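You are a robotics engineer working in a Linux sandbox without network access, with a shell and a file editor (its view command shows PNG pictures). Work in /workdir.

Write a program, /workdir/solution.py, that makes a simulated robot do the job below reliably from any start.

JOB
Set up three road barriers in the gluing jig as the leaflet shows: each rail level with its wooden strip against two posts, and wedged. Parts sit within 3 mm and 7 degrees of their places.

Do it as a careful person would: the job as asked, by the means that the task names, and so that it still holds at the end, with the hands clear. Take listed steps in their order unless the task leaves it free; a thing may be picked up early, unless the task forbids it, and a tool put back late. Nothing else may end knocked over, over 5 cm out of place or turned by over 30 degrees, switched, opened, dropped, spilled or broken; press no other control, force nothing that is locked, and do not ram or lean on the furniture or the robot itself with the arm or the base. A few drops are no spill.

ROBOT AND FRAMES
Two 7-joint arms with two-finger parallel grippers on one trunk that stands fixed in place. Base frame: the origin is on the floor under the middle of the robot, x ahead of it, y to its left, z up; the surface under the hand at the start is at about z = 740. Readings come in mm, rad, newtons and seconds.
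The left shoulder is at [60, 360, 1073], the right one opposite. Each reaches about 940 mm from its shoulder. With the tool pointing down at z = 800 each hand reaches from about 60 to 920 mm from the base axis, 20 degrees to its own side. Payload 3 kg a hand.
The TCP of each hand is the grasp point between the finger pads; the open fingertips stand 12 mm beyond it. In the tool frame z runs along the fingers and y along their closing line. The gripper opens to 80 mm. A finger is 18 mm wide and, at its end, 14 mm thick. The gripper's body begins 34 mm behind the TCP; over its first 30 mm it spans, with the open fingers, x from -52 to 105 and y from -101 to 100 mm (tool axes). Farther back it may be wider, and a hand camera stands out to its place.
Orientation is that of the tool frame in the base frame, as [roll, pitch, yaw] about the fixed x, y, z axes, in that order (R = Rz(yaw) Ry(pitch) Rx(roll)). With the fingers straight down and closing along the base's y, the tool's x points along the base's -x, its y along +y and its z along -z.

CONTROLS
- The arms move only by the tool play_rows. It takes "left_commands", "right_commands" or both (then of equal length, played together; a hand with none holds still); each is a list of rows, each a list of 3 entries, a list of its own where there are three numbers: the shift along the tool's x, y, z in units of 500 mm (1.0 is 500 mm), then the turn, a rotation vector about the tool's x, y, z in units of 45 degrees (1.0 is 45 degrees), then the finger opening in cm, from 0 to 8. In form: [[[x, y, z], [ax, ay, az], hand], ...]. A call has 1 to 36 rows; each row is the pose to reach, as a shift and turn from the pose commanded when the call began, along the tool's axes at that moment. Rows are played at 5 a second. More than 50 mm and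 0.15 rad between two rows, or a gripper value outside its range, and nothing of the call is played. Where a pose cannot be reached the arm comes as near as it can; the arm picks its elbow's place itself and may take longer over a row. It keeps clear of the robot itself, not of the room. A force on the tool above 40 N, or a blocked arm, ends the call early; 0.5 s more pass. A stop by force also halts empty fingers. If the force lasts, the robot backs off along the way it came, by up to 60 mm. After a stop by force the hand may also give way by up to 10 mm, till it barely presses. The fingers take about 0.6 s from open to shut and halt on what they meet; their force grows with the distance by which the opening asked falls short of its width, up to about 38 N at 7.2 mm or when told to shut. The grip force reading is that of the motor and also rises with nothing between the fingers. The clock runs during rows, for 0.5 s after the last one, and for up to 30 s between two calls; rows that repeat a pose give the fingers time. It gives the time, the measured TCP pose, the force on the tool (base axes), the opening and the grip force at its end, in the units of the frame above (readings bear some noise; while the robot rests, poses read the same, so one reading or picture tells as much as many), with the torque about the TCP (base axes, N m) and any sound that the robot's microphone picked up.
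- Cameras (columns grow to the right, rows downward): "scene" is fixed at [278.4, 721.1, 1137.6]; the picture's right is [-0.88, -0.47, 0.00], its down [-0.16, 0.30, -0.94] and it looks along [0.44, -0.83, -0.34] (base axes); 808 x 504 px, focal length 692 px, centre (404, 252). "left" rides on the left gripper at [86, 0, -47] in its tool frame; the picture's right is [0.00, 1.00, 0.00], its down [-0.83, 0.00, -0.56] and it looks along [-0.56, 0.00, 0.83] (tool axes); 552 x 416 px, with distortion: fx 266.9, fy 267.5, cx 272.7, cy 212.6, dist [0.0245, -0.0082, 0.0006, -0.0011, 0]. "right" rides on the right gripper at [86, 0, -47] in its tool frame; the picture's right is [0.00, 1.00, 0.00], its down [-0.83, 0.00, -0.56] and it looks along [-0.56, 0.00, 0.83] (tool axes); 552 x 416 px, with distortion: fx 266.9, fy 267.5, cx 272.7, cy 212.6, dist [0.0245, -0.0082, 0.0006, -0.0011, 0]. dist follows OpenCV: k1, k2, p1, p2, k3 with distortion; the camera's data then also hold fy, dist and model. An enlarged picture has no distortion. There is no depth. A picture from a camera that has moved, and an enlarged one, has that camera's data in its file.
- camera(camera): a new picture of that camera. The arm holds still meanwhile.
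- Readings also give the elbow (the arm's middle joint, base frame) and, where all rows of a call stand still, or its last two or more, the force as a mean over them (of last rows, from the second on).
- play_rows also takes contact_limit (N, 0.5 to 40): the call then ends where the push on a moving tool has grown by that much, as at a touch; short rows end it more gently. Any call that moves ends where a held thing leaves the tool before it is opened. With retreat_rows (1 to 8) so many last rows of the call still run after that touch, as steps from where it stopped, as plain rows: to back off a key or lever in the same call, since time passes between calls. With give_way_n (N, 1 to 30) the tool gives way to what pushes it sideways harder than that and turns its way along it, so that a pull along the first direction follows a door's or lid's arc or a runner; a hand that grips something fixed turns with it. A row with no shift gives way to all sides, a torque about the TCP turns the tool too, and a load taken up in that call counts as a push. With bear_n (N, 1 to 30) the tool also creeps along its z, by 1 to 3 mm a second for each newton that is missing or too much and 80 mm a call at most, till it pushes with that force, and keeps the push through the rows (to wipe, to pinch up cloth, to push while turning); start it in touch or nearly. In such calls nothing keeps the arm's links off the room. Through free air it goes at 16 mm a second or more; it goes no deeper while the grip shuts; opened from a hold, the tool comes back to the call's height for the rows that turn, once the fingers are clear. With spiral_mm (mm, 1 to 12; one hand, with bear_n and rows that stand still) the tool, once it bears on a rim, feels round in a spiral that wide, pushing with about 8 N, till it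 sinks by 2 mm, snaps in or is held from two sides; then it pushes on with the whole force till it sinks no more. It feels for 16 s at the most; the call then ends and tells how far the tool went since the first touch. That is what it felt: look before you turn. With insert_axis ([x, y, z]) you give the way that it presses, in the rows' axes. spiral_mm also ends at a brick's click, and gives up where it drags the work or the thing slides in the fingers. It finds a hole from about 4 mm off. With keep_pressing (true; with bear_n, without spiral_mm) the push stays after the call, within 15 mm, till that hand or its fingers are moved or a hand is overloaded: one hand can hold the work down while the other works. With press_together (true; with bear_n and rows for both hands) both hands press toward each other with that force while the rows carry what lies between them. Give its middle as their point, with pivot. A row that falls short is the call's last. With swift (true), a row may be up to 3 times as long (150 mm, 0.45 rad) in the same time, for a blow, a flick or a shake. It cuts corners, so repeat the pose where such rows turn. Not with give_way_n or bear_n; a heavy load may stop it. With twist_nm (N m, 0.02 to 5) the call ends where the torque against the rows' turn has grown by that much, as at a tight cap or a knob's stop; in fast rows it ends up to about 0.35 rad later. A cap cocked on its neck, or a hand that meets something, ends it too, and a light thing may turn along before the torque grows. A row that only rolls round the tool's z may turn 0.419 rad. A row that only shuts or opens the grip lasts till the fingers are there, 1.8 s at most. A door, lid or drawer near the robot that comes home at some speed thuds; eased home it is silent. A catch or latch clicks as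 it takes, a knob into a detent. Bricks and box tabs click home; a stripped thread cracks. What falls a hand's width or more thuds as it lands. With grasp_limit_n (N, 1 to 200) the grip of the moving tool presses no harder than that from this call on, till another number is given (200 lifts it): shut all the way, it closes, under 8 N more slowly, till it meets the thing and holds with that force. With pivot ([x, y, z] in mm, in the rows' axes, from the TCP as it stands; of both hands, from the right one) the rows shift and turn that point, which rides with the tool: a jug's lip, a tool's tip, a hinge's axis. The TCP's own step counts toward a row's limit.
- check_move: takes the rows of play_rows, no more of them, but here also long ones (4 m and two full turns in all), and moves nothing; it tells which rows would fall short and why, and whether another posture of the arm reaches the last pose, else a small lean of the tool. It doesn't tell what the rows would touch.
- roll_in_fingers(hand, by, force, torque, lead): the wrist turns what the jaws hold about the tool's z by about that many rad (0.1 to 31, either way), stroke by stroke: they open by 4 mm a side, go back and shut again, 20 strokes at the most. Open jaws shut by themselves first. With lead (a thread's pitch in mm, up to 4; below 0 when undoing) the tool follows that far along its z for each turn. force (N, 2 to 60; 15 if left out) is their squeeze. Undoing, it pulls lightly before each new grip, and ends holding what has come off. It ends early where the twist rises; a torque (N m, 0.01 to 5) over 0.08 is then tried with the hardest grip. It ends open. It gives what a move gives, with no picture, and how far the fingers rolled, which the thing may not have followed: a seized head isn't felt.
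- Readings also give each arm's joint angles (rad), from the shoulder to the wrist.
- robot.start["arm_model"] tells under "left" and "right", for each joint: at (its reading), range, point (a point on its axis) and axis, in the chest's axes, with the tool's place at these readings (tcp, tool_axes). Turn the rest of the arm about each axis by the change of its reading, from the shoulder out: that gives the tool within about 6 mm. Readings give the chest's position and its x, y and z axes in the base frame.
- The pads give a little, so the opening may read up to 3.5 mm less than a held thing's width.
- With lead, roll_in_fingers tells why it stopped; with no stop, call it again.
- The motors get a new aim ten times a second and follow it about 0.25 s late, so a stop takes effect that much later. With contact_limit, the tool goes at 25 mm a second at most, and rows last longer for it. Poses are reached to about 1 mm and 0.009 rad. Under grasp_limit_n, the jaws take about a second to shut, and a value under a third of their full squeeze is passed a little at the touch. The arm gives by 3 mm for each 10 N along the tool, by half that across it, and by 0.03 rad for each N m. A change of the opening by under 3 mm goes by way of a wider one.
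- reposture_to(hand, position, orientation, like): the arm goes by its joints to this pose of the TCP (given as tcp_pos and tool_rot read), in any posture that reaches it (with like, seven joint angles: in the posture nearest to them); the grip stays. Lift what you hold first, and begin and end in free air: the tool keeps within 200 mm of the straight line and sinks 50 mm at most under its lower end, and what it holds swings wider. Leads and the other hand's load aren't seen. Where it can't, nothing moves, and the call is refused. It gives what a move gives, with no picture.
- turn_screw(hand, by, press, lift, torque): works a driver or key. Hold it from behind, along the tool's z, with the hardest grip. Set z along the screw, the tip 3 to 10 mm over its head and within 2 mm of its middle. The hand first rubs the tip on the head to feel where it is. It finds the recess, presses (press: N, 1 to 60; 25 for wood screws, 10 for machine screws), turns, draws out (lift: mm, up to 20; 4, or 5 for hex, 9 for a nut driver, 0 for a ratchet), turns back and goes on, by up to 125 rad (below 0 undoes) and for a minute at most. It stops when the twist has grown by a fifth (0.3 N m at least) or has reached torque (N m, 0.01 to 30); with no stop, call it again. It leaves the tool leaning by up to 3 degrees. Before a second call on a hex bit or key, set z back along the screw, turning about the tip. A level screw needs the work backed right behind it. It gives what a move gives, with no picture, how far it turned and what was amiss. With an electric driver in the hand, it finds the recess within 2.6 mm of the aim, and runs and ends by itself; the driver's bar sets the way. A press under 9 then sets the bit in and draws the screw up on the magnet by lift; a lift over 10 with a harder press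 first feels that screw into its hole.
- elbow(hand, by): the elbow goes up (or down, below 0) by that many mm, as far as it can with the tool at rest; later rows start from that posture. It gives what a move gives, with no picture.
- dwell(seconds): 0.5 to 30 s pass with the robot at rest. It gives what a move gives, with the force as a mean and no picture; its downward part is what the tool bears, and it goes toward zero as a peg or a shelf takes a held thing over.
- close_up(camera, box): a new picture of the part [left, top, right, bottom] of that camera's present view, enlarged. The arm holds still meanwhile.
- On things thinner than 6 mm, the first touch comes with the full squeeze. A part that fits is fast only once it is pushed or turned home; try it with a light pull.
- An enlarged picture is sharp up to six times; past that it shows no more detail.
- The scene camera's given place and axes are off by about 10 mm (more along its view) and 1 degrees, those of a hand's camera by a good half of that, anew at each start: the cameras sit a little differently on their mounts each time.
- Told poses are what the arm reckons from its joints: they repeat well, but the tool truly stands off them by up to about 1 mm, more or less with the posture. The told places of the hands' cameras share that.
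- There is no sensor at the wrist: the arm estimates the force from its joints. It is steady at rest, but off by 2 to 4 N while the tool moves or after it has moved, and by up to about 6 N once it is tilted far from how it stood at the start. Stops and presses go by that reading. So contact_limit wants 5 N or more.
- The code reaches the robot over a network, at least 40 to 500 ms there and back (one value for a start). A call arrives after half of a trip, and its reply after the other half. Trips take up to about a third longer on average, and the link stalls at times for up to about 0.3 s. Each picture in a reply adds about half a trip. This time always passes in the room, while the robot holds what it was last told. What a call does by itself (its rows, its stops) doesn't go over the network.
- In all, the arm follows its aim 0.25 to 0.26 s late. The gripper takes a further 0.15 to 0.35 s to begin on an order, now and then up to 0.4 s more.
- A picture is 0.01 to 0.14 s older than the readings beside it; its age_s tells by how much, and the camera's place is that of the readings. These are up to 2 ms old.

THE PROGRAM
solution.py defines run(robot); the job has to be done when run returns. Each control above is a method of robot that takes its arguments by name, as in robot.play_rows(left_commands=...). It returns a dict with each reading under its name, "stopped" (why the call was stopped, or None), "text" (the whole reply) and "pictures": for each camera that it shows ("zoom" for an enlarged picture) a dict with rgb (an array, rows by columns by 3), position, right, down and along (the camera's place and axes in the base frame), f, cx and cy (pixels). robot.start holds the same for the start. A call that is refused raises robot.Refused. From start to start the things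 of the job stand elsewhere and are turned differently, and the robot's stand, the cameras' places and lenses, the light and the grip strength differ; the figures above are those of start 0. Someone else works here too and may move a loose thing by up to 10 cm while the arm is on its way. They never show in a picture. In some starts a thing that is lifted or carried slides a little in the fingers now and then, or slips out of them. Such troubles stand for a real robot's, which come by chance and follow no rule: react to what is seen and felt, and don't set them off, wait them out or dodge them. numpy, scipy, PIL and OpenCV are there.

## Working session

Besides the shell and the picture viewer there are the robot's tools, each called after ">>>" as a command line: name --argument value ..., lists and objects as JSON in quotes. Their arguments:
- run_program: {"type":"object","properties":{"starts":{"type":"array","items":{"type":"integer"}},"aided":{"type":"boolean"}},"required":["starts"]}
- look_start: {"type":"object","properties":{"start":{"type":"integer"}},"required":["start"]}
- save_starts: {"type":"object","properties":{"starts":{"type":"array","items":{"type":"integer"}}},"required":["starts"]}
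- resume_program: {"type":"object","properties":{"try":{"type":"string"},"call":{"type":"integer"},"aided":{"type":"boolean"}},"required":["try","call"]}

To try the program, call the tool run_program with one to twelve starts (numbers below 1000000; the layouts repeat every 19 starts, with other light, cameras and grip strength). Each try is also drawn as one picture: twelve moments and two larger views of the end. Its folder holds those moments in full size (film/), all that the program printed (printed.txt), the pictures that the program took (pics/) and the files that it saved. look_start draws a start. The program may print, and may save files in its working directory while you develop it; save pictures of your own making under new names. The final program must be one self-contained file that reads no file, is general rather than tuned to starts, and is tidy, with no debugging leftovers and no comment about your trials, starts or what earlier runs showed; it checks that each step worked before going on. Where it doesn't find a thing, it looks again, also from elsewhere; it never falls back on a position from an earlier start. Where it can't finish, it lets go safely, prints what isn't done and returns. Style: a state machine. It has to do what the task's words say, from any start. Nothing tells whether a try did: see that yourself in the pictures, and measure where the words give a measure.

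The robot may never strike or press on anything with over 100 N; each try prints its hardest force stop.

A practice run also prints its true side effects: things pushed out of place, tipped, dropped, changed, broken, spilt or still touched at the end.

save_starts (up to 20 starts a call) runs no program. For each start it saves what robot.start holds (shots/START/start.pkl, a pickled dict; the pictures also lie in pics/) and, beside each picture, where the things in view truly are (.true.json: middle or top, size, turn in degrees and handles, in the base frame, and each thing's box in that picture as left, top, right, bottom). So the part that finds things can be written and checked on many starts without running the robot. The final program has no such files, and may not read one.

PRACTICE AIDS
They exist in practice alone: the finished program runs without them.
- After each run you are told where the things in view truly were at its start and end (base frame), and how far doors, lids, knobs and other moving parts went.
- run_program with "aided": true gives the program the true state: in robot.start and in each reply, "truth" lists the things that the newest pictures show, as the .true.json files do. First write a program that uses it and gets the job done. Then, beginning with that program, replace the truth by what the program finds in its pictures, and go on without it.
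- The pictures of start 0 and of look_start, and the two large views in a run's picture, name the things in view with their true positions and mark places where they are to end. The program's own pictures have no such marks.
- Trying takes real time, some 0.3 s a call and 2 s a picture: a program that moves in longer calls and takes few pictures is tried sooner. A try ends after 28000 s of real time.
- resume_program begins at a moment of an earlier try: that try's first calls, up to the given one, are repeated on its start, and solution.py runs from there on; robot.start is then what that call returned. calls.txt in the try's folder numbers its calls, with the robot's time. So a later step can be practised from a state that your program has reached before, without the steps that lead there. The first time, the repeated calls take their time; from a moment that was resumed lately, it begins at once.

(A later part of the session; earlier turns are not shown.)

>>> run_program --starts '[106,112,209,214,215,216,217,223]' --aided true

```text
start 106: the program ran to its end; ended at 1134 s after 656 calls; force stops 0; side effects: none; picture: runs/029_start106/film.png
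truly, at the start (base frame, mm): gluing jig middle [790.0, -20.0, 763.0], turned -90.0 degrees; large barrier post middle [674.0, 313.0, 764.0], turned -5.0 degrees; large barrier post middle [633.0, 182.0, 759.0], turned 148.0 degrees; large barrier rail middle [666.0, -167.0, 743.0], turned -1.0 degrees; red wedge middle [729.0, 211.0, 774.0], turned 39.0 degrees; large barrier post middle [750.0, 419.0, 759.0], turned -163.0 degrees; large barrier post middle [792.0, 266.0, 767.0], turned -9.0 degrees; large barrier rail middle [750.0, -305.0, 764.0], turned -90.0 degrees; red wedge middle [754.0, 131.0, 766.0], turned -29.0 degrees; large barrier post middle [860.0, 327.0, 767.0], turned -87.0 degrees; large barrier post middle [860.0, 253.0, 767.0], turned -94.0 degrees; large barrier rail middle [795.0, -305.0, 764.0], turned -90.0 degrees; red wedge middle [853.0, 180.0, 774.0], turned -90.0 degrees; post board middle [790.0, 255.0, 755.0], turned -90.0 degrees; green rag middle [777.0, 526.0, 761.0], its own corners [[782.0, 586.0, 742.0], [695.0, 551.0, 742.0], [852.0, 547.0, 764.0], [879.0, 538.0, 741.0]], 24% lying open; rail board middle [790.0, -305.0, 754.0], turned -90.0 degrees
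truly, at the end (base frame, mm): gluing jig middle [751.0, -23.0, 763.0], turned -90.0 degrees; large barrier post middle [828.0, 47.0, 776.0], turned 90.0 degrees; large barrier post middle [828.0, -93.0, 776.0], turned -90.0 degrees; large barrier rail middle [685.0, -23.0, 784.0], turned 90.0 degrees; red wedge middle [674.0, -23.0, 783.0], turned -90.0 degrees; large barrier post middle [764.0, -93.0, 776.0], turned 90.0 degrees; large barrier post middle [764.0, 47.0, 776.0], turned -90.0 degrees; large barrier rail middle [813.0, -23.0, 784.0], turned -90.0 degrees; red wedge middle [738.0, -23.0, 783.0], turned -90.0 degrees; large barrier post middle [700.0, 47.0, 776.0], turned -90.0 degrees; large barrier post middle [700.0, -93.0, 776.0], turned -90.0 degrees; large barrier rail middle [749.0, -23.0, 784.0], turned -90.0 degrees; red wedge middle [802.0, -24.0, 783.0], turned -90.0 degrees
All three barriers are set up and wedged.
real s 1494 troubles 0 wall -646

start 112: the program ran to its end; ended at 1156 s after 639 calls; force stops 0; side effects: none; picture: runs/029_start112/film.png
truly, at the start (base frame, mm): gluing jig middle [790.0, -170.0, 763.0], turned -90.0 degrees; large barrier post middle [601.0, 101.0, 759.0], turned -175.0 degrees; large barrier post middle [670.0, 63.0, 763.0], turned 98.0 degrees; large barrier rail middle [667.0, -407.0, 750.0], turned 19.0 degrees; red wedge middle [598.0, 4.0, 766.0], turned 154.0 degrees; large barrier post middle [719.0, 159.0, 767.0], turned 36.0 degrees; large barrier post middle [790.0, 103.0, 767.0], turned -88.0 degrees; large barrier rail middle [727.0, -320.0, 743.0], turned -180.0 degrees; red wedge middle [788.0, 30.0, 774.0], turned -90.0 degrees; large barrier post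 middle [771.0, 277.0, 759.0], turned 143.0 degrees; large barrier post middle [860.0, 103.0, 767.0], turned -94.0 degrees; large barrier rail middle [795.0, -455.0, 764.0], turned -90.0 degrees; red wedge middle [853.0, 30.0, 774.0], turned -90.0 degrees; green rag middle [777.0, 376.0, 761.0], its own corners [[781.0, 437.0, 742.0], [695.0, 401.0, 742.0], [851.0, 397.0, 764.0], [879.0, 389.0, 741.0]], 24% lying open; post board middle [790.0, 105.0, 755.0], turned -90.0 degrees; rail board middle [790.0, -455.0, 754.0], turned -90.0 degrees
truly, at the end (base frame, mm): gluing jig middle [754.0, -171.0, 763.0], turned -90.0 degrees; large barrier post middle [829.0, -241.0, 776.0], turned -90.0 degrees; large barrier post middle [766.0, -101.0, 776.0], turned 90.0 degrees; large barrier rail middle [751.0, -172.0, 784.0], turned -90.0 degrees; red wedge middle [740.0, -171.0, 783.0], turned -90.0 degrees; large barrier post middle [830.0, -102.0, 776.0], turned 89.0 degrees; large barrier post middle [765.0, -241.0, 776.0], turned 89.0 degrees; large barrier rail middle [687.0, -171.0, 784.0], turned -90.0 degrees; red wedge middle [804.0, -172.0, 783.0], turned -90.0 degrees; large barrier post middle [702.0, -101.0, 776.0], turned 90.0 degrees; large barrier post middle [702.0, -241.0, 776.0], turned -90.0 degrees; large barrier rail middle [814.0, -171.0, 784.0], turned -90.0 degrees; red wedge middle [676.0, -171.0, 783.0], turned -90.0 degrees
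All three barriers are set up and wedged.
real s 1659 troubles 0 wall -788

start 209: the program ran to its end; ended at 1730 s after 878 calls; force stops 0; side effects: none; picture: runs/029_start209/film.png
truly, at the start (base frame, mm): gluing jig middle [740.0, -120.0, 763.0], turned -90.0 degrees; large barrier post middle [602.0, 284.0, 759.0], turned -3.0 degrees; large barrier post middle [654.0, 135.0, 767.0], turned 52.0 degrees; large barrier rail middle [612.0, -476.0, 743.0], turned 88.0 degrees; red wedge middle [673.0, 80.0, 774.0], turned -90.0 degrees; large barrier post middle [819.0, 334.0, 759.0], turned 165.0 degrees; large barrier post middle [740.0, 153.0, 767.0], turned -88.0 degrees; large barrier rail middle [679.0, -441.0, 751.0], turned 89.0 degrees; red wedge middle [738.0, 80.0, 774.0], turned -89.0 degrees; large barrier post middle [815.0, 257.0, 767.0], turned 85.0 degrees; large barrier post middle [810.0, 153.0, 767.0], turned -94.0 degrees; large barrier rail middle [747.0, -397.0, 764.0], turned -91.0 degrees; red wedge middle [756.0, 83.0, 774.0], turned -82.0 degrees; green rag middle [727.0, 426.0, 761.0], its own corners [[732.0, 486.0, 742.0], [645.0, 451.0, 742.0], [802.0, 447.0, 764.0], [829.0, 438.0, 741.0]], 24% lying open; post board middle [740.0, 155.0, 755.0], turned -90.0 degrees; rail board middle [742.0, -396.0, 754.0], turned -91.0 degrees
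truly, at the end (base frame, mm): gluing jig middle [740.0, -120.0, 763.0], turned -90.0 degrees; large barrier post middle [816.0, -50.0, 776.0], turned 90.0 degrees; large barrier post middle [816.0, -190.0, 776.0], turned 90.0 degrees; large barrier rail middle [673.0, -120.0, 784.0], turned 90.0 degrees; red wedge middle [662.0, -120.0, 783.0], turned -90.0 degrees; large barrier post middle [752.0, -50.0, 776.0], turned 90.0 degrees; large barrier post middle [752.0, -190.0, 776.0], turned 90.0 degrees; large barrier rail middle [737.0, -120.0, 784.0], turned 90.0 degrees; red wedge middle [790.0, -120.0, 783.0], turned -90.0 degrees; large barrier post middle [688.0, -190.0, 776.0], turned 90.0 degrees; large barrier post middle [688.0, -50.0, 776.0], turned -90.0 degrees; large barrier rail middle [801.0, -120.0, 784.0], turned -90.0 degrees; red wedge middle [726.0, -120.0, 783.0], turned -90.0 degrees; rail board middle [742.0, -396.0, 754.0], turned -91.0 degrees
All three barriers are set up and wedged.
real s 2240 troubles 7 wall -736

start 214: the program ran to its end; ended at 2052 s after 1086 calls; force stops 0; side effects: none; picture: runs/029_start214/film.png
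truly, at the start (base frame, mm): gluing jig middle [690.0, 30.0, 763.0], turned -90.0 degrees; large barrier post middle [530.0, 355.0, 759.0], turned 175.0 degrees; large barrier post middle [608.0, 290.0, 767.0], turned -30.0 degrees; large barrier rail middle [555.0, -203.0, 749.0], turned -54.0 degrees; red wedge middle [538.0, 186.0, 766.0], turned -81.0 degrees; large barrier post middle [697.0, 349.0, 767.0], turned -73.0 degrees; large barrier post middle [690.0, 286.0, 767.0], turned -85.0 degrees; large barrier rail middle [653.0, -250.0, 764.0], turned -91.0 degrees; red wedge middle [663.0, 199.0, 774.0], turned 102.0 degrees; large barrier post middle [756.0, 364.0, 767.0], turned -84.0 degrees; large barrier post middle [789.0, 270.0, 767.0], turned 157.0 degrees; large barrier rail middle [698.0, -251.0, 764.0], turned -91.0 degrees; red wedge middle [735.0, 182.0, 774.0], turned 83.0 degrees; post board middle [690.0, 288.0, 755.0], turned -87.0 degrees; rail board middle [693.0, -251.0, 754.0], turned -91.0 degrees; finished sample barrier middle [771.0, -252.0, 767.0], turned -91.0 degrees
truly, at the end (base frame, mm): gluing jig middle [690.0, 30.0, 763.0], turned -90.0 degrees; large barrier post middle [766.0, -40.0, 776.0], turned 90.0 degrees; large barrier post middle [702.0, -40.0, 776.0], turned -90.0 degrees; large barrier rail middle [623.0, 31.0, 784.0], turned -90.0 degrees; red wedge middle [741.0, 30.0, 783.0], turned -90.0 degrees; large barrier post middle [702.0, 100.0, 776.0], turned -90.0 degrees; large barrier post middle [638.0, -40.0, 776.0], turned -90.0 degrees; large barrier rail middle [751.0, 30.0, 784.0], turned -90.0 degrees; red wedge middle [612.0, 30.0, 783.0], turned -90.0 degrees; large barrier post middle [638.0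, 100.0, 776.0], turned -90.0 degrees; large barrier post middle [766.0, 100.0, 776.0], turned 90.0 degrees; large barrier rail middle [687.0, 30.0, 784.0], turned 90.0 degrees; red wedge middle [676.0, 31.0, 783.0], turned -90.0 degrees; rail board middle [692.0, -251.0, 754.0], turned -91.0 degrees; green rag middle [677.0, 576.0, 761.0], its own corners [[681.0, 637.0, 742.0], [595.0, 601.0, 742.0], [751.0, 597.0, 764.0], [779.0, 589.0, 741.0]], 24% lying open
All three barriers are set up and wedged.
real s 2586 troubles 8 wall -588

start 215: the program ran to its end; ended at 1030 s after 589 calls; force stops 0; side effects: none; picture: runs/029_start215/film.png
truly, at the start (base frame, mm): gluing jig middle [690.0, -70.0, 763.0], turned -90.0 degrees; large barrier post middle [465.0, 201.0, 759.0], turned 78.0 degrees; large barrier post middle [535.0, 133.0, 759.0], turned -67.0 degrees; large barrier rail middle [501.0, -343.0, 743.0], turned 37.0 degrees; red wedge middle [612.0, 73.0, 766.0], turned 6.0 degrees; large barrier post middle [697.0, 340.0, 763.0], turned 130.0 degrees; large barrier post middle [690.0, 203.0, 767.0], turned -88.0 degrees; large barrier rail middle [646.0, -356.0, 764.0], turned -100.0 degrees; red wedge middle [674.0, 82.0, 766.0], turned -2.0 degrees; large barrier post middle [769.0, 330.0, 764.0], turned 68.0 degrees; large barrier post middle [788.0, 208.0, 767.0], turned 79.0 degrees; large barrier rail middle [690.0, -364.0, 764.0], turned -100.0 degrees; red wedge middle [714.0, 109.0, 774.0], turned 36.0 degrees; rail board middle [685.0, -363.0, 754.0], turned -100.0 degrees; finished sample barrier middle [762.0, -377.0, 767.0], turned -100.0 degrees; post board middle [690.0, 205.0, 755.0], turned -90.0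 degrees
truly, at the end (base frame, mm): gluing jig middle [690.0, -70.0, 763.0], turned -90.0 degrees; large barrier post middle [766.0, -140.0, 776.0], turned 90.0 degrees; large barrier post middle [766.0, 0.0, 776.0], turned -90.0 degrees; large barrier rail middle [501.0, -343.0, 743.0], turned 37.0 degrees; red wedge middle [470.0, -69.0, 766.0], turned 30.0 degrees; large barrier post middle [702.0, 0.0, 776.0], turned 90.0 degrees; large barrier post middle [380.0, -38.0, 759.0], turned 90.0 degrees; large barrier rail middle [646.0, -356.0, 764.0], turned -100.0 degrees; red wedge middle [469.0, 110.0, 766.0], turned -30.0 degrees; large barrier post middle [825.0, 0.0, 752.0], turned -61.0 degrees; large barrier post middle [702.0, -140.0, 776.0], turned 90.0 degrees; large barrier rail middle [690.0, -364.0, 764.0], turned -100.0 degrees; red wedge middle [500.0, 20.0, 766.0], turned 60.0 degrees; post board middle [690.0, 205.0, 755.0], turned -90.0 degrees; rail board middle [685.0, -363.0, 754.0], turned -100.0 degrees; finished sample barrier middle [762.0, -377.0, 767.0], turned -100.0 degrees
DEV TIME LIMIT
real s 1366 troubles 19 wall -698

start 216: the program ran to its end; ended at 1718 s after 873 calls; force stops 0; side effects: none; picture: runs/029_start216/film.png
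truly, at the start (base frame, mm): gluing jig middle [640.0, -70.0, 763.0], turned -90.0 degrees; large barrier post middle [517.0, 271.0, 763.0], turned -93.0 degrees; large barrier post middle [460.0, 98.0, 759.0], turned -75.0 degrees; large barrier rail middle [462.0, -299.0, 743.0], turned 89.0 degrees; red wedge middle [590.0, 142.0, 774.0], turned -84.0 degrees; large barrier post middle [639.0, 313.0, 767.0], turned -129.0 degrees; large barrier post middle [640.0, 203.0, 767.0], turned -88.0 degrees; large barrier rail middle [600.0, -339.0, 764.0], turned -88.0 degrees; red wedge middle [670.0, 152.0, 774.0], turned 96.0 degrees; large barrier post middle [780.0, 220.0, 759.0], turned -3.0 degrees; large barrier post middle [710.0, 203.0, 767.0], turned -94.0 degrees; large barrier rail middle [645.0, -337.0, 764.0], turned -88.0 degrees; red wedge middle [743.0, 149.0, 774.0], turned -19.0 degrees; post board middle [640.0, 205.0, 755.0], turned -90.0 degrees; finished sample barrier middle [718.0, -335.0, 767.0], turned -88.0 degrees; rail board middle [640.0, -337.0, 754.0], turned -88.0 degrees
truly, at the end (base frame, mm): gluing jig middle [640.0, -70.0, 763.0], turned -90.0 degrees; large barrier post middle [588.0, 0.0, 776.0], turned 90.0 degrees; large barrier post middle [716.0, -139.0, 776.0], turned -90.0 degrees; large barrier rail middle [573.0, -70.0, 784.0], turned 90.0 degrees; red wedge middle [691.0, -69.0, 783.0], turned -90.0 degrees; large barrier post middle [716.0, 0.0, 776.0], turned 90.0 degrees; large barrier post middle [652.0, -140.0, 776.0], turned -90.0 degrees; large barrier rail middle [637.0, -70.0, 784.0], turned -90.0 degrees; red wedge middle [563.0, -70.0, 783.0], turned -90.0 degrees; large barrier post middle [588.0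, -140.0, 776.0], turned -90.0 degrees; large barrier post middle [652.0, 0.0, 776.0], turned -90.0 degrees; large barrier rail middle [701.0, -70.0, 784.0], turned 90.0 degrees; red wedge middle [627.0, -70.0, 783.0], turned -90.0 degrees; rail board middle [640.0, -337.0, 754.0], turned -88.0 degrees; green rag middle [627.0, 476.0, 761.0], its own corners [[631.0, 537.0, 742.0], [545.0, 501.0, 742.0], [701.0, 497.0, 764.0], [729.0, 489.0, 741.0]], 24% lying open; finished sample barrier middle [718.0, -335.0, 767.0], turned -88.0 degrees
All three barriers are set up and wedged.
real s 2273 troubles 6 wall -687

start 217: the program ran to its end; ended at 1560 s after 879 calls; force stops 0; side effects: none; picture: runs/029_start217/film.png
truly, at the start (base frame, mm): gluing jig middle [640.0, -70.0, 763.0], turned -90.0 degrees; large barrier post middle [506.0, 349.0, 759.0], turned 82.0 degrees; large barrier post middle [570.0, 203.0, 767.0], turned -93.0 degrees; large barrier rail middle [477.0, -262.0, 743.0], turned -94.0 degrees; red wedge middle [573.0, 130.0, 774.0], turned -90.0 degrees; large barrier post middle [611.0, 382.0, 759.0], turned -137.0 degrees; large barrier post middle [645.0, 236.0, 767.0], turned 35.0 degrees; large barrier rail middle [603.0, -345.0, 764.0], turned -91.0 degrees; red wedge middle [638.0, 130.0, 774.0], turned -90.0 degrees; large barrier post middle [733.0, 376.0, 759.0], turned -34.0 degrees; large barrier post middle [775.0, 242.0, 759.0], turned -116.0 degrees; large barrier rail middle [648.0, -346.0, 764.0], turned -91.0 degrees; red wedge middle [774.0, 161.0, 766.0], turned -121.0 degrees; post board middle [640.0, 205.0, 755.0], turned -90.0 degrees; green rag middle [627.0, 476.0, 761.0], its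 own corners [[631.0, 537.0, 742.0], [545.0, 501.0, 742.0], [701.0, 497.0, 764.0], [729.0, 489.0, 741.0]], 24% lying open; finished sample barrier middle [721.0, -347.0, 767.0], turned -91.0 degrees
truly, at the end (base frame, mm): gluing jig middle [640.0, -70.0, 763.0], turned -90.0 degrees; large barrier post middle [588.0, -140.0, 776.0], turned -90.0 degrees; large barrier post middle [716.0, -139.0, 776.0], turned -90.0 degrees; large barrier rail middle [573.0, -69.0, 784.0], turned -90.0 degrees; red wedge middle [626.0, -69.0, 783.0], turned -90.0 degrees; large barrier post middle [716.0, 0.0, 776.0], turned 90.0 degrees; large barrier post middle [652.0, -140.0, 776.0], turned -90.0 degrees; large barrier rail middle [701.0, -70.0, 784.0], turned -90.0 degrees; red wedge middle [563.0, -69.0, 783.0], turned -90.0 degrees; large barrier post middle [588.0, 0.0, 776.0], turned -90.0 degrees; large barrier post middle [652.0, 0.0, 776.0], turned 90.0 degrees; large barrier rail middle [637.0, -70.0, 784.0], turned -90.0 degrees; red wedge middle [690.0, -70.0, 783.0], turned -90.0 degrees; rail board middle [643.0, -346.0, 754.0], turned -91.0 degrees; green rag middle [627.0, 476.0, 761.0], its own corners [[631.0, 537.0, 742.0], [545.0, 501.0, 742.0], [701.0, 497.0, 764.0], [729.0, 489.0, 741.0]], 24% lying open; finished sample barrier middle [721.0, -347.0, 767.0], turned -91.0 degrees
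All three barriers are set up and wedged.
real s 2110 troubles 6 wall -687

start 223: the program ran to its end; ended at 1627 s after 833 calls; force stops 0; side effects: none; picture: runs/029_start223/film.png
truly, at the start (base frame, mm): gluing jig middle [640.0, -120.0, 763.0], turned -90.0 degrees; large barrier post middle [519.0, 220.0, 763.0], turned 82.0 degrees; large barrier post middle [440.0, 121.0, 759.0], turned -155.0 degrees; large barrier rail middle [487.0, -422.0, 749.0], turned 138.0 degrees; red wedge middle [558.0, 51.0, 774.0], turned -130.0 degrees; large barrier post middle [612.0, 198.0, 767.0], turned 170.0 degrees; large barrier post middle [630.0, 131.0, 767.0], turned 3.0 degrees; large barrier rail middle [597.0, -432.0, 764.0], turned -93.0 degrees; red wedge middle [638.0, 80.0, 774.0], turned -90.0 degrees; large barrier post middle [630.0, 333.0, 759.0], turned -142.0 degrees; large barrier post middle [707.0, 164.0, 767.0], turned -6.0 degrees; large barrier rail middle [642.0, -435.0, 764.0], turned -93.0 degrees; red wedge middle [733.0, 61.0, 774.0], turned -26.0 degrees; post board middle [640.0, 155.0, 755.0], turned -90.0 degrees; green rag middle [627.0, 426.0, 761.0], its own corners [[631.0, 487.0, 742.0], [545.0, 451.0, 742.0], [701.0, 447.0, 764.0], [729.0, 439.0, 741.0]], 24% lying open; finished sample barrier middle [715.0, -439.0, 767.0], turned -93.0 degrees
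truly, at the end (base frame, mm): gluing jig middle [640.0, -120.0, 763.0], turned -90.0 degrees; large barrier post middle [652.0, -189.0, 776.0], turned 90.0 degrees; large barrier post middle [716.0, -190.0, 776.0], turned -90.0 degrees; large barrier rail middle [573.0, -120.0, 784.0], turned -90.0 degrees; red wedge middle [627.0, -120.0, 783.0], turned -90.0 degrees; large barrier post middle [716.0, -50.0, 776.0], turned 90.0 degrees; large barrier post middle [588.0, -50.0, 776.0], turned 90.0 degrees; large barrier rail middle [637.0, -119.0, 784.0], turned -90.0 degrees; red wedge middle [691.0, -119.0, 783.0], turned -90.0 degrees; large barrier post middle [652.0, -50.0, 776.0], turned 90.0 degrees; large barrier post middle [588.0, -190.0, 776.0], turned -90.0 degrees; large barrier rail middle [701.0, -119.0, 784.0], turned -90.0 degrees; red wedge middle [563.0, -120.0, 783.0], turned -90.0 degrees; rail board middle [636.0, -435.0, 754.0], turned -93.0 degrees; green rag middle [627.0, 426.0, 761.0], its own corners [[631.0, 487.0, 742.0], [545.0, 451.0, 742.0], [701.0, 447.0, 764.0], [729.0, 439.0, 741.0]], 24% lying open; finished sample barrier middle [714.0, -439.0, 767.0], turned -93.0 degrees
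All three barriers are set up and wedged.
real s 2099 troubles 6 wall -735
```

```bash
cd /workdir; for s in 209 214 215 216 217 223; do echo "== $s"; grep -E 'TROUBLE|DROP|STOP' runs/029_start$s/log.txt | grep -v 'test drop' | cut -c1-90 | awk '{$2=""; printf "%s; ", $0}'; echo; done; cat dev/states.sh; awk '$1>235' runs/029_start215/log.txt | grep -E 'FETCH|DROP|TROUBLE|END post' | cut -c1-190
```

```text
== 209
166  DROP post [ 778. -115. 866.]; 200  DROP post [ 778. -115. 866.]; 368  TROUBLE the post is no longer in the fingers; 485  DROP rail [596. -9. 901.]; 604  DROP rail [544. -75. 900.]; 648  DROP rail [608. -45. 903.]; 725  DROP wedge [710. 14. 891.]; 
== 214
172  DROP post [680. 104. 865.]; 290  STOP stopped in row 4 (left hand): the held thing left the tool; the commanded po; 290  TROUBLE the left arm was stopped: stopped in row 4 (left hand): the held thing le; 376  DROP post [655. 68. 866.]; 517  DROP rail [686. -4. 906.]; 559  DROP rail [687. 53. 915.]; 634  DROP rail [660. 61. 905.]; 751  STOP stopped in row 1 (right hand): the held thing left the tool; the commanded p; 751  TROUBLE the right arm was stopped: stopped in row 1 (right hand): the held thing; 924  DROP wedge [625. 78. 891.]; 
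== 215
211  DROP post [766. 1. 866.]; 268  DROP post [699. -33. 866.]; 431  TROUBLE no post can be brought to its place; 505  STOP stopped in row 19 (right hand): the arm was blocked; the commanded pose is n; 505  TROUBLE the right arm was stopped: stopped in row 19 (right hand): the arm was bl; 575  TROUBLE the left arm fell short of its aim; 576  TROUBLE the left arm fell short of its aim; 577  TROUBLE the left arm fell short of its aim; 578  TROUBLE the left arm fell short of its aim; 579  TROUBLE the left arm fell short of its aim; 580  TROUBLE the left arm fell short of its aim; 581  TROUBLE the left arm fell short of its aim; 582  TROUBLE the left arm fell short of its aim; 583  TROUBLE the left arm fell short of its aim; 584  TROUBLE the left arm fell short of its aim; 585  TROUBLE the left arm fell short of its aim; 587  TROUBLE the left arm fell short of its aim; 589  TROUBLE the left arm fell short of its aim; 
== 216
234  DROP post [649. -60. 866.]; 320  DROP post [543. 107. 868.]; 452  DROP rail [ 684. -183. 906.]; 618  DROP rail [520. 6. 901.]; 668  DROP rail [ 571. -103. 906.]; 759  DROP wedge [634. 48. 891.]; 
== 217
304  DROP post [ 588. -140. 866.]; 365  DROP post [675. 226. 867.]; 524  DROP rail [492. 17. 901.]; 580  DROP rail [558. -99. 906.]; 628  DROP rail [546. -15. 904.]; 745  DROP wedge [633. 55. 891.]; 
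== 223
255  DROP post [661. -14. 866.]; 339  DROP post [591. -37. 871.]; 502  DROP rail [540. -50. 904.]; 553  DROP rail [ 545. -120. 904.]; 598  DROP rail [555. -68. 905.]; 673  DROP wedge [657. 6. 891.]; 
#!/bin/bash
for d in "$@"; do echo "== $d"; grep -E '^ *[0-9]+ +[0-9]+ (FETCH|TROUBLE|SURVEY|SEARCH|INSPECT|UNLOAD|PUT|STOP|SAID|Traceback)' $d/log.txt | sed -E 's/ +/ /g; s/\[ /[/g; s/ \]/]/g; s/\.[0-9]?([] ])/\1/g; s/ tilt [0-9]+ yaw [-0-9]+ cost/ cost/; s/ goal \[[^]]*\]//; s/\| true //; s/^ ?([0-9]+) [0-9]+ /\1 /; s/FETCH //; s/ tilt 0 yaw -?[0-9]+//; s/ grip .* open/ open/; s/ lean 0//' | cut -c1-150; done
257  503 FETCH left post [690.4 204.2 766.8] tilt 0.0 yaw -178.1 | true d 1.3 tilt 0 yaw 2.0 cost 9 grip [ 0. -1. 33.] w22 open 36 lean 20 place 2 goal [ 702. -140.  758.]
268  527 DROP post [699. -33. 866.]
268  527 TROUBLE test drop of a post
287  557 FETCH left post [789.  209.  766.8] tilt 0.0 yaw -10.6 | true d 1.4 tilt 0 yaw 169.0 cost 9 grip [ 0.  1. 33.] w22 open 36 lean 20 place 2 goal [ 703. -140.  758.]
314  622 FETCH left post [697.3 341.3 763.5] tilt 8.8 yaw 40.4 | true d 1.4 tilt 9 yaw 220.0 cost 4 grip [ 0.  0. 34.] w22 open 36 lean 9 place 3 goal [702.   0. 758.]
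337  684 FETCH left wedge [714.9 109.9 774.2] tilt 0.0 yaw -234.3 | true d 1.3 tilt 0 yaw 126.0 cost 38 grip [-7.  0. 48.] w24 open 32 lean 0 place None goal [494.  24. 740.]
366  762 FETCH right wedge [674.9  82.7 766.2] tilt 0.0 yaw 88.2 | true d 1.1 tilt 0 yaw 88.0 cost 37 grip [-7.  0. 48.] w24 open 38 lean 0 place None goal [474. 116. 740.]
401  839 FETCH left wedge [612.5  73.1 766.2] tilt 0.0 yaw -263.9 | true d 0.6 tilt 0 yaw 96.0 cost 37 grip [-7.  0. 48.] w24 open 38 lean 0 place None goal [466. -64. 740.]
431  905 TROUBLE no post can be brought to its place
480 1047 FETCH right post [748.   81.3 756.1] tilt 125.2 yaw -128.8 | true d 1.2 tilt 125 yaw 51.0 cost 80 grip [0. 8. 1.] w39 open 47 lean 10 place None goal [401.  35. 759.]
504 1106 FETCH left post [410.8  48.7 752.5] tilt 112.0 yaw -34.7 | true d 1.0 tilt 112 yaw 145.0 cost 59 grip [0. 9. 1.] w39 open 53 lean 8 place None goal [427.  50. 759.]
505 1116 TROUBLE the right arm was stopped: stopped in row 19 (right hand): the arm was blocked; the commanded pose is now the measured one
533 1210 FETCH left post [410.8  49.5 752.5] tilt 112.0 yaw -34.6 | true d 1.0 tilt 112 yaw 145.0 cost 59 grip [0. 9. 1.] w39 open 53 lean 8 place None goal [427.  50. 759.]
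553 1278 FETCH left post [410.3  50.3 752.5] tilt 112.0 yaw -269.9 | true d 0.6 tilt 112 yaw 270.0 cost 74 grip [0. 9. 5.] w39 open 53 lean 52 place None goal [380. -31. 750.]
574 1347 FETCH left post [379.8 -38.2 758.8] tilt 0.0 yaw -180.3 | true d 0.4 tilt 0 yaw 180.0 cost 3 grip [ 0.  0. 34.] w22 open 36 lean 0 place 4 goal [ 638. -140.  758.]
575 1350 TROUBLE the left arm fell short of its aim
576 1352 TROUBLE the left arm fell short of its aim
577 1353 TROUBLE the left arm fell short of its aim
578 1354 TROUBLE the left arm fell short of its aim
579 1355 TROUBLE the left arm fell short of its aim
580 1356 TROUBLE the left arm fell short of its aim
581 1357 TROUBLE the left arm fell short of its aim
582 1358 TROUBLE the left arm fell short of its aim
583 1359 TROUBLE the left arm fell short of its aim
584 1360 TROUBLE the left arm fell short of its aim
585 1362 TROUBLE the left arm fell short of its aim
587 1364 TROUBLE the left arm fell short of its aim
589 1366 TROUBLE the left arm fell short of its aim
589 1366 END post board [690.6 205.8 755.1] tilt 0.0 yaw 0.0 | true d 1.0 tilt 0 yaw 0.0 None
589 1366 END post [826.7   0.3 752.5] tilt 112.0 yaw 28.9 | true d 1.8 tilt 112 yaw 29.0 None
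589 1366 END post [ 766.6 -139.5  776.5] tilt 0.5 yaw 0.7 | true d 0.9 tilt 0 yaw 180.0 0
589 1366 END post [766.4   0.1 776.6] tilt 0.3 yaw -0.3 | true d 0.7 tilt 0 yaw 0.0 1
589 1366 END post [ 702.5 -140.1  776.4] tilt 0.1 yaw 0.5 | true d 0.6 tilt 0 yaw 180.0 2
589 1366 END post [702.6  -0.2 776.2] tilt 0.3 yaw -0.4 | true d 0.6 tilt 0 yaw 180.0 3
589 1366 END post [379.8 -38.2 758.8] tilt 0.0 yaw -180.3 | true d 0.4 tilt 0 yaw 180.0 None
```

```bash
cd /workdir; for r in 028_start106 028_start112; do echo $r; awk '{printf "%s%s", ($1%20==0? "["$1"]":""), ($4=="play_rows"?"p":$4=="close_up"?"z":$4=="camera"?"C":$4=="elbow"?"E":"R")}' runs/$r/calls.txt; echo; done; grep -h -E 'ELBOW|STOP' runs/029_start1{06,12}/log.txt | cut -c1-150
```

```text
028_start106
pCzzCppppppEpEpEpCz[20]zCpCEpEpEpppppppCzzp[40]pppppEpEpEppzpzpzpzp[60]pEpEpEpEpppppppzppzp[80]ppzppzpppppppppppzpp[100]pppppppppppzppppCzzz[120]zzppppCzzzzzpppppppp[140]ppCzzzzzzzzzzzpCzzzz[160]zzzzpppppzpppppppppp[180]pppRpzppppppzppzpppp[200]ppppzzpzzpzzppppzzpp[220]ppRpzpppppppzzpzzpzz[240]ppppzzpzpppppppzzpzz[260]pzzppppzzpzpppppppzz[280]pzzpzzppppzzpzpppppp[300]pzzpzzpppppzppppppzp[320]ppppppzzpzzpppzzpppp[340]zzppppRpzpppppppzzpz[360]zpppppzpppppzppppppp[380]zzpzzpppzzppppzzpppp[400]pRpzpppppzppppEpzppp[420]ppppppzzpzzpzzppppzz[440]ppppRpzppppppzppzppp[460]ppppppzzpzzpzzppppzz[480]pppppRpzpppppzpzpppp[500]pppppzppzzpppppppppp[520]pppzzpzzpzzppppzzpzp[540]pppppRppzpppppRpzppp[560]ppppzzpzzpzzppppzzpz[580]pppppppzzpzzpzzppppz[600]zpzpppppppzzpzzpzzpp[620]ppzzppzppppppRppzppp[640]p
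028_start112
pCzzCppppEpCzzCpCEp[20]EppppppppCzzpppppppE[40]ppzpzpzpzppEpEpppppp[60]pzpppzpppppppzpppzpp[80]ppppppppppzppppppppp[100]ppppzpppCzzzzppCzzzz[120]zpppppppppppCzzzzzzz[140]zzpCzzzzzzzzzpzpzppp[160]pzppppppppppppRpzppp[180]pzpzpppppppzzpzzpzzp[200]pppzzppzpppppppzzpzz[220]pzzppppzzppzpppppppz[240]zpzzpzzppppzzpppRpzp[260]ppppppzzpzzpppzzpppp[280]zzpzpppppppzzpzzpppp[300]pzppppzpppppppzzpzzp[320]zzppppzzpRppRpzppppp[340]ppzzpzzpppppzppppzpp[360]pppppzzpzzpppzzppppz[380]zpppRpzppppzppzppppp[400]pppzzpzzpzzppppzzppp[420]RpzppppzpRpzpppppppp[440]zzpzzpppppzpppRpzppp[460]ppppzpppzzpppppppppp[480]zzpzzpzzppppzzpRpppz[500]ppppzpzppppppppzppzz[520]pppppppppppzzpzzpzzp[540]pppzzpzpppppRpzpzppp[560]ppppzzpzzpzzppppzzpz[580]pppppppzzpzzpzzppppz[600]zpppRpzpppppppzzpzzp[620]zzppppzzpRpzppppzpp
 12   12 ELBOW right [-26.0, -384.8, 1387.0] [ 0.1 -0.5 -0.2  2.7  0.   0.9 -0.7] [ 444. -352. 1045.]
 14   14 ELBOW right [-50.0, -390.1, 1379.0] [ 0.1 -0.6 -0.2  2.7  0.   0.9 -0.8] [ 425. -370. 1041.]
 16   16 ELBOW right [-72.8, -394.9, 1369.1] [ 0.1 -0.7 -0.3  2.8 -0.   0.9 -1. ] [ 405. -390. 1038.]
 24   26 ELBOW right [-72.8, -394.9, 1369.1] [ 0.1 -0.7 -0.3  2.8 -0.   0.9 -1. ] [ 405. -389. 1038.]
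 26   28 ELBOW right [-47.0, -389.9, 1379.9] [ 0.1 -0.6 -0.2  2.7  0.   0.9 -0.8] [ 423. -370. 1037.]
 28   29 ELBOW right [-18.9, -383.1, 1388.9] [ 0.1 -0.5 -0.1  2.7  0.   0.9 -0.7] [ 443. -350. 1036.]
 45   61 ELBOW right [-19.1, -380.9, 1389.1] [ 0.1 -0.5 -0.1  2.7  0.1  0.9 -0.7] [ 443. -350. 1036.]
 47   63 ELBOW right [-45.8, -388.0, 1380.9] [ 0.1 -0.6 -0.2  2.7  0.   0.9 -0.8] [ 424. -369. 1037.]
 49   64 ELBOW right [-74.1, -392.0, 1369.0] [ 0.1 -0.7 -0.2  2.8 -0.   0.9 -1. ] [ 404. -390. 1037.]
 61   87 ELBOW right [-72.9, -392.2, 1369.0] [ 0.1 -0.7 -0.2  2.8 -0.   0.9 -1. ] [ 404. -390. 1038.]
 63   88 ELBOW right [-53.0, -390.0, 1377.9] [ 0.1 -0.6 -0.2  2.8  0.   0.9 -0.9] [ 420. -370. 1032.]
 65   90 ELBOW right [-32.1, -387.1, 1385.0] [ 0.1 -0.5 -0.2  2.8  0.   0.8 -0.8] [ 435. -348. 1026.]
 67   91 ELBOW right [-9.0, -381.1, 1391.0] [ 0.2 -0.5 -0.1  2.7  0.1  0.8 -0.7] [ 451. -328. 1021.]
417  846 ELBOW right [324.0, -387.1, 1264.0] [-0.2  0.7  0.3  1.6  0.   0.9 -1.2] [ 747. -275.  876.]
475 1000 STOP stopped in row 3 (right hand): the held thing left the tool; the commanded pose is now the measured one
 10   12 ELBOW right [-49.9, -382.0, 1379.9] [ 0.1 -0.6 -0.2  2.8  0.   0.9 -0.9] [ 419. -381. 1034.]
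 18   21 ELBOW right [-74.1, -387.9, 1369.9] [ 0.1 -0.7 -0.2  2.8  0.   0.9 -1. ] [ 405. -389. 1038.]
 20   23 ELBOW right [-47.0, -383.1, 1380.9] [ 0.1 -0.6 -0.2  2.8  0.   0.9 -0.9] [ 424. -369. 1037.]
 39   55 ELBOW right [-44.9, -380.8, 1381.1] [ 0.1 -0.6 -0.2  2.7  0.   0.9 -0.9] [ 424. -369. 1037.]
 51   76 ELBOW right [-71.9, -385.9, 1370.1] [ 0.1 -0.7 -0.2  2.8  0.   0.9 -1. ] [ 405. -389. 1038.]
 53   77 ELBOW right [-44.0, -382.9, 1382.1] [ 0.1 -0.6 -0.2  2.8  0.   0.8 -0.9] [ 426. -375. 1030.]
```

```bash
cd /workdir && ls && wc -l src/*.py && cat src/e_rig.py
```

```text
data
dev
pics
runs
shots
solution.py
src
start0
   190 src/a_geom.py
   181 src/b_models.py
   353 src/c_vision.py
    97 src/d_arms.py
   182 src/e_rig.py
   376 src/f_bench.py
   370 src/g_plan.py
   717 src/h_job.py
  2466 total
class Rig:
    """The robot's controls and cameras, in terms of poses."""

    CAMERA = pose(np.array([[0, -0.8269, -0.56235], [1, 0, 0], [0, -0.56235, 0.8269]]), (85.65, 0, -47.75))

    def __init__(self, robot, bench):
        self.robot, self.bench, self.readings = robot, bench, dict(robot.start)
        chest = np.array(robot.start["chest position"])
        self.chains = {hand: Chain(robot.start["arm_model"][hand], chest, SIDE[hand]) for hand in HANDS}
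        self.aims = {hand: self.reading(hand) for hand in HANDS}
        self.sureness = {hand: 1 for hand in HANDS}
        self.openings = {hand: OPEN for hand in HANDS}
        self.mounts = {hand: np.eye(4) for hand in HANDS}
        self.casts, self.lenses = {}, {}

    def reading(self, hand):
        return pose(Rotation.from_euler("xyz", self.readings[hand + "_tool_rot"]).as_matrix(),
                    self.readings[hand + "_tcp_pos"])

    def width(self, hand):
        return self.readings[hand + "_grip_width"]

    def force(self, hand):
        return np.array(self.readings[hand + "_force"])

    def fingers(self, hand, tool):
        return [Thing("finger", tool @ pose(about(EZ, turn)) @ shift(y=self.width(hand) / 2), FINGER)
                for turn in (0, 180)]

    def gripper(self, hand):
        return [Thing("gripper", self.aims[hand], GRIPPER)] + self.fingers(hand, self.aims[hand])

    def _learn(self, hand, tool, weight):
        """Draws the record of the commanded pose toward a reading, unless the tool is being pushed."""
        if np.linalg.norm(self.force(hand)) < 4.5:
            self.sureness[hand] = min(self.sureness[hand] + weight, 6)
            error, share = inverse(self.aims[hand]) @ tool, weight / self.sureness[hand]
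            self.aims[hand] = self.aims[hand] @ pose(spin(share * rotvec(error[:3, :3])), share * error[:3, 3])

    def _send(self, hand, path, **options):
        steps = [inverse(self.aims[hand]) @ goal for goal in path]
        rows = [[(step[:3, 3] / 500).tolist(), (np.degrees(rotvec(step[:3, :3])) / 45).tolist(),
                 float(self.openings[hand]) / 10] for step in steps]
        try:
            self.readings.update(self.robot.play_rows(**{hand + "_commands": rows}, **options))
        except self.robot.Refused as refusal:
            raise Trouble(f"a move was refused: {refusal}")

    def _elbow_room(self, hand):
        return self.readings[hand + "_elbow"][1] - self.bench.wall - ELBOW_RADIUS

    def _safe_count(self, hand, path):
        """How many of these poses can be played before the elbow might reach the wall; a near one is raised first."""
        if self._elbow_room(hand) < 50:
            with suppress(self.robot.Refused):
                self.readings.update(self.robot.elbow(hand=hand, by=150))
        wrists = np.array([carry(tool, -330 * EZ) for tool in [self.aims[hand]] + path[:20]])
        travel = np.linalg.norm((wrists[1:] - wrists[0]) * (1, 1, 0.3), axis=1)
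        return max((np.maximum.accumulate(travel) < self._elbow_room(hand) - 10).sum(), 1)

    def play(self, hand, path, **options):
        """Plays a list of poses; tells whether the robot stopped before the end."""
        while path:
            count = self._safe_count(hand, path)
            poses, path = [self.aims[hand]] + path[:count], path[count:]
            self._send(hand, poses[1:], **options)
            tool = self.reading(hand)
            if self.readings["stopped"]:
                way = [a @ pose(spin(share * rotvec(a[:3, :3].T @ b[:3, :3])), share * (inverse(a) @ b)[:3, 3])
                       for a, b in zip(poses, poses[1:]) for share in np.linspace(0, 1, 40)]
                nearest = min(way, key=lambda frame: sum(apart(frame, tool)))
                self.aims[hand], self.sureness[hand] = nearest if max(apart(nearest, tool)) < 3 else tool, 1
                return True
            shortfall = max(apart(poses[-1], tool)) - 0.45 * np.linalg.norm(self.force(hand))
            self.aims[hand] = poses[-1]
            if shortfall > 3:
                self.aims[hand], self.sureness[hand] = tool, 0
            self._learn(hand, tool, 1)
            if shortfall > 9:
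                raise Trouble(f"the {hand} arm fell short of its aim")
        return False

    def line(self, hand, goal, step=25.0):
        return self.chains[hand].between(self.aims[hand], goal, step)

    def move(self, hand, path):
        if self.play(hand, path + path[-1:]):
            raise Trouble(f"the {hand} arm was stopped: {self.readings['stopped']}")

    def feel(self, hand, goals, limit):
        """Goes slowly by way of these poses; tells whether it touched something."""
        legs = zip([self.aims[hand]] + goals, goals)
        path = [frame for leg in legs for frame in self.chains[hand].between(*leg, 10.0, 3.0)]
        return self.play(hand, path, contact_limit=limit)

    def grip(self, hand, opening):
        self.openings[hand] = min(opening, OPEN)
        self._send(hand, [self.aims[hand]] * 4)

    def shut(self, hand):
        """Closes the fingers softly, then squeezes with their full force."""
        self.openings[hand] = 0
        for limit in (7, 200):
            self._send(hand, [self.aims[hand]] * 4, grasp_limit_n=limit)

    def _view(self, hand, picture):
        tool = camera_pose(picture) @ inverse(self.CAMERA)
        self._learn(hand, tool, 1.5)
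        view = View(picture, hand, self.mounts[hand], self.casts[hand],
                    self.fingers(hand, tool) + self.gripper(OTHER[hand]))
        view.tool = tool
        return view

    def look(self, hand):
        picture = self.robot.camera(camera=hand)["pictures"][hand]
        if hand not in self.casts:
            self.casts[hand] = colour_cast(np.asarray(picture["rgb"], np.uint8))
        view = self._view(hand, picture)
        self.lenses[hand] = view.f, view.centre, view.size
        return view

    def zoom(self, hand, points, margin=10.0):
        """An enlarged picture of these points, with a margin in mm."""
        f, centre, size = self.lenses[hand]
        seen = carry(inverse(self.aims[hand] @ self.CAMERA @ self.mounts[hand]), points)
        depth = np.maximum(seen[:, 2:], 10)
        low = np.clip((centre + f * (seen[:, :2] - margin) / depth).min(0), 0, size)
        high = np.clip((centre + f * (seen[:, :2] + margin) / depth).max(0), 0, size)
        half = size / 2 * max(((high - low) / size).max(), 1 / 6)
        middle = np.clip((low + high) / 2, half, size - half)
        box = np.r_[middle - half, middle + half].round().tolist()
        return self._view(hand, self.robot.close_up(camera=hand, box=box)["pictures"]["zoom"])

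    def twisted(self, hand):
        """Whether the arm has wandered from the posture with its elbow straight up."""
        return not -0.35 < self.readings[hand + "_joint angles"][2] < 0.7

    def untwist(self, hand):
        """Brings the arm back to that posture; the hand has to be in free air."""
        tool = self.aims[hand]
        joints, reached = self.chains[hand].solve(tool)
        if reached[0]:
            with suppress(self.robot.Refused):
                self.readings.update(self.robot.reposture_to(
                    hand=hand, position=tool[:3, 3].tolist(), like=joints[0].tolist(),
                    orientation=Rotation.from_matrix(tool[:3, :3]).as_euler("xyz").tolist()))
                self.aims[hand], self.sureness[hand] = self.reading(hand), 1


def camera_station(eye, yaw, pitch):
    """The tool pose that puts the hand camera at a place, looking pitch degrees ahead of straight down."""
    rot = about(EZ, yaw) @ about(EY, 34.2 - pitch) @ DOWN
    return pose(rot, np.asarray(eye, float) - rot @ Rig.CAMERA[:3, 3])


def camera_aimed(target, distance, yaw, pitch):
    return camera_station(target + distance * about(EZ, yaw) @ about(EY, -pitch) @ EZ, yaw, pitch)


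def solve_mounts(sightings, jig):
    """The cameras' true mounts and the jig's pose that agree best with all pictures of jaws and jig."""
    terms = []
    for view, thing in sightings:
        points, normals, weights = measure(thing, view, 0.8)
        errors = ((carry(thing.frame, points) - view.eye) * normals).sum(1)
        weights = weights / (1 + (errors / 0.25) ** 2)
        weights = np.sqrt(weights / max(weights.sum(), 30)) * (4 if thing.kind == "jaws" else 1)
        terms.append((view, thing.kind, points, normals @ view.frame[:3, :3] * weights[:, None]))

    def unpack(values):
        mounts = {hand: pose(spin(six[3:] / 300), six[:3]) for hand, six in zip(HANDS, values[:12].reshape(2, 6))}
        return mounts, jig.frame @ pose(spin(EZ * values[15] / 100), values[12:15])

    def errors(values):
        mounts, frame = unpack(values)
        return np.concatenate([0.02 * values] + [
            (carry(inverse(view.told @ mounts[view.hand]) @ (frame if kind == "jig" else view.tool), points)
             * normals).sum(1) for view, kind, points, normals in terms])

    return unpack(least_squares(errors, np.zeros(16)).x)
```

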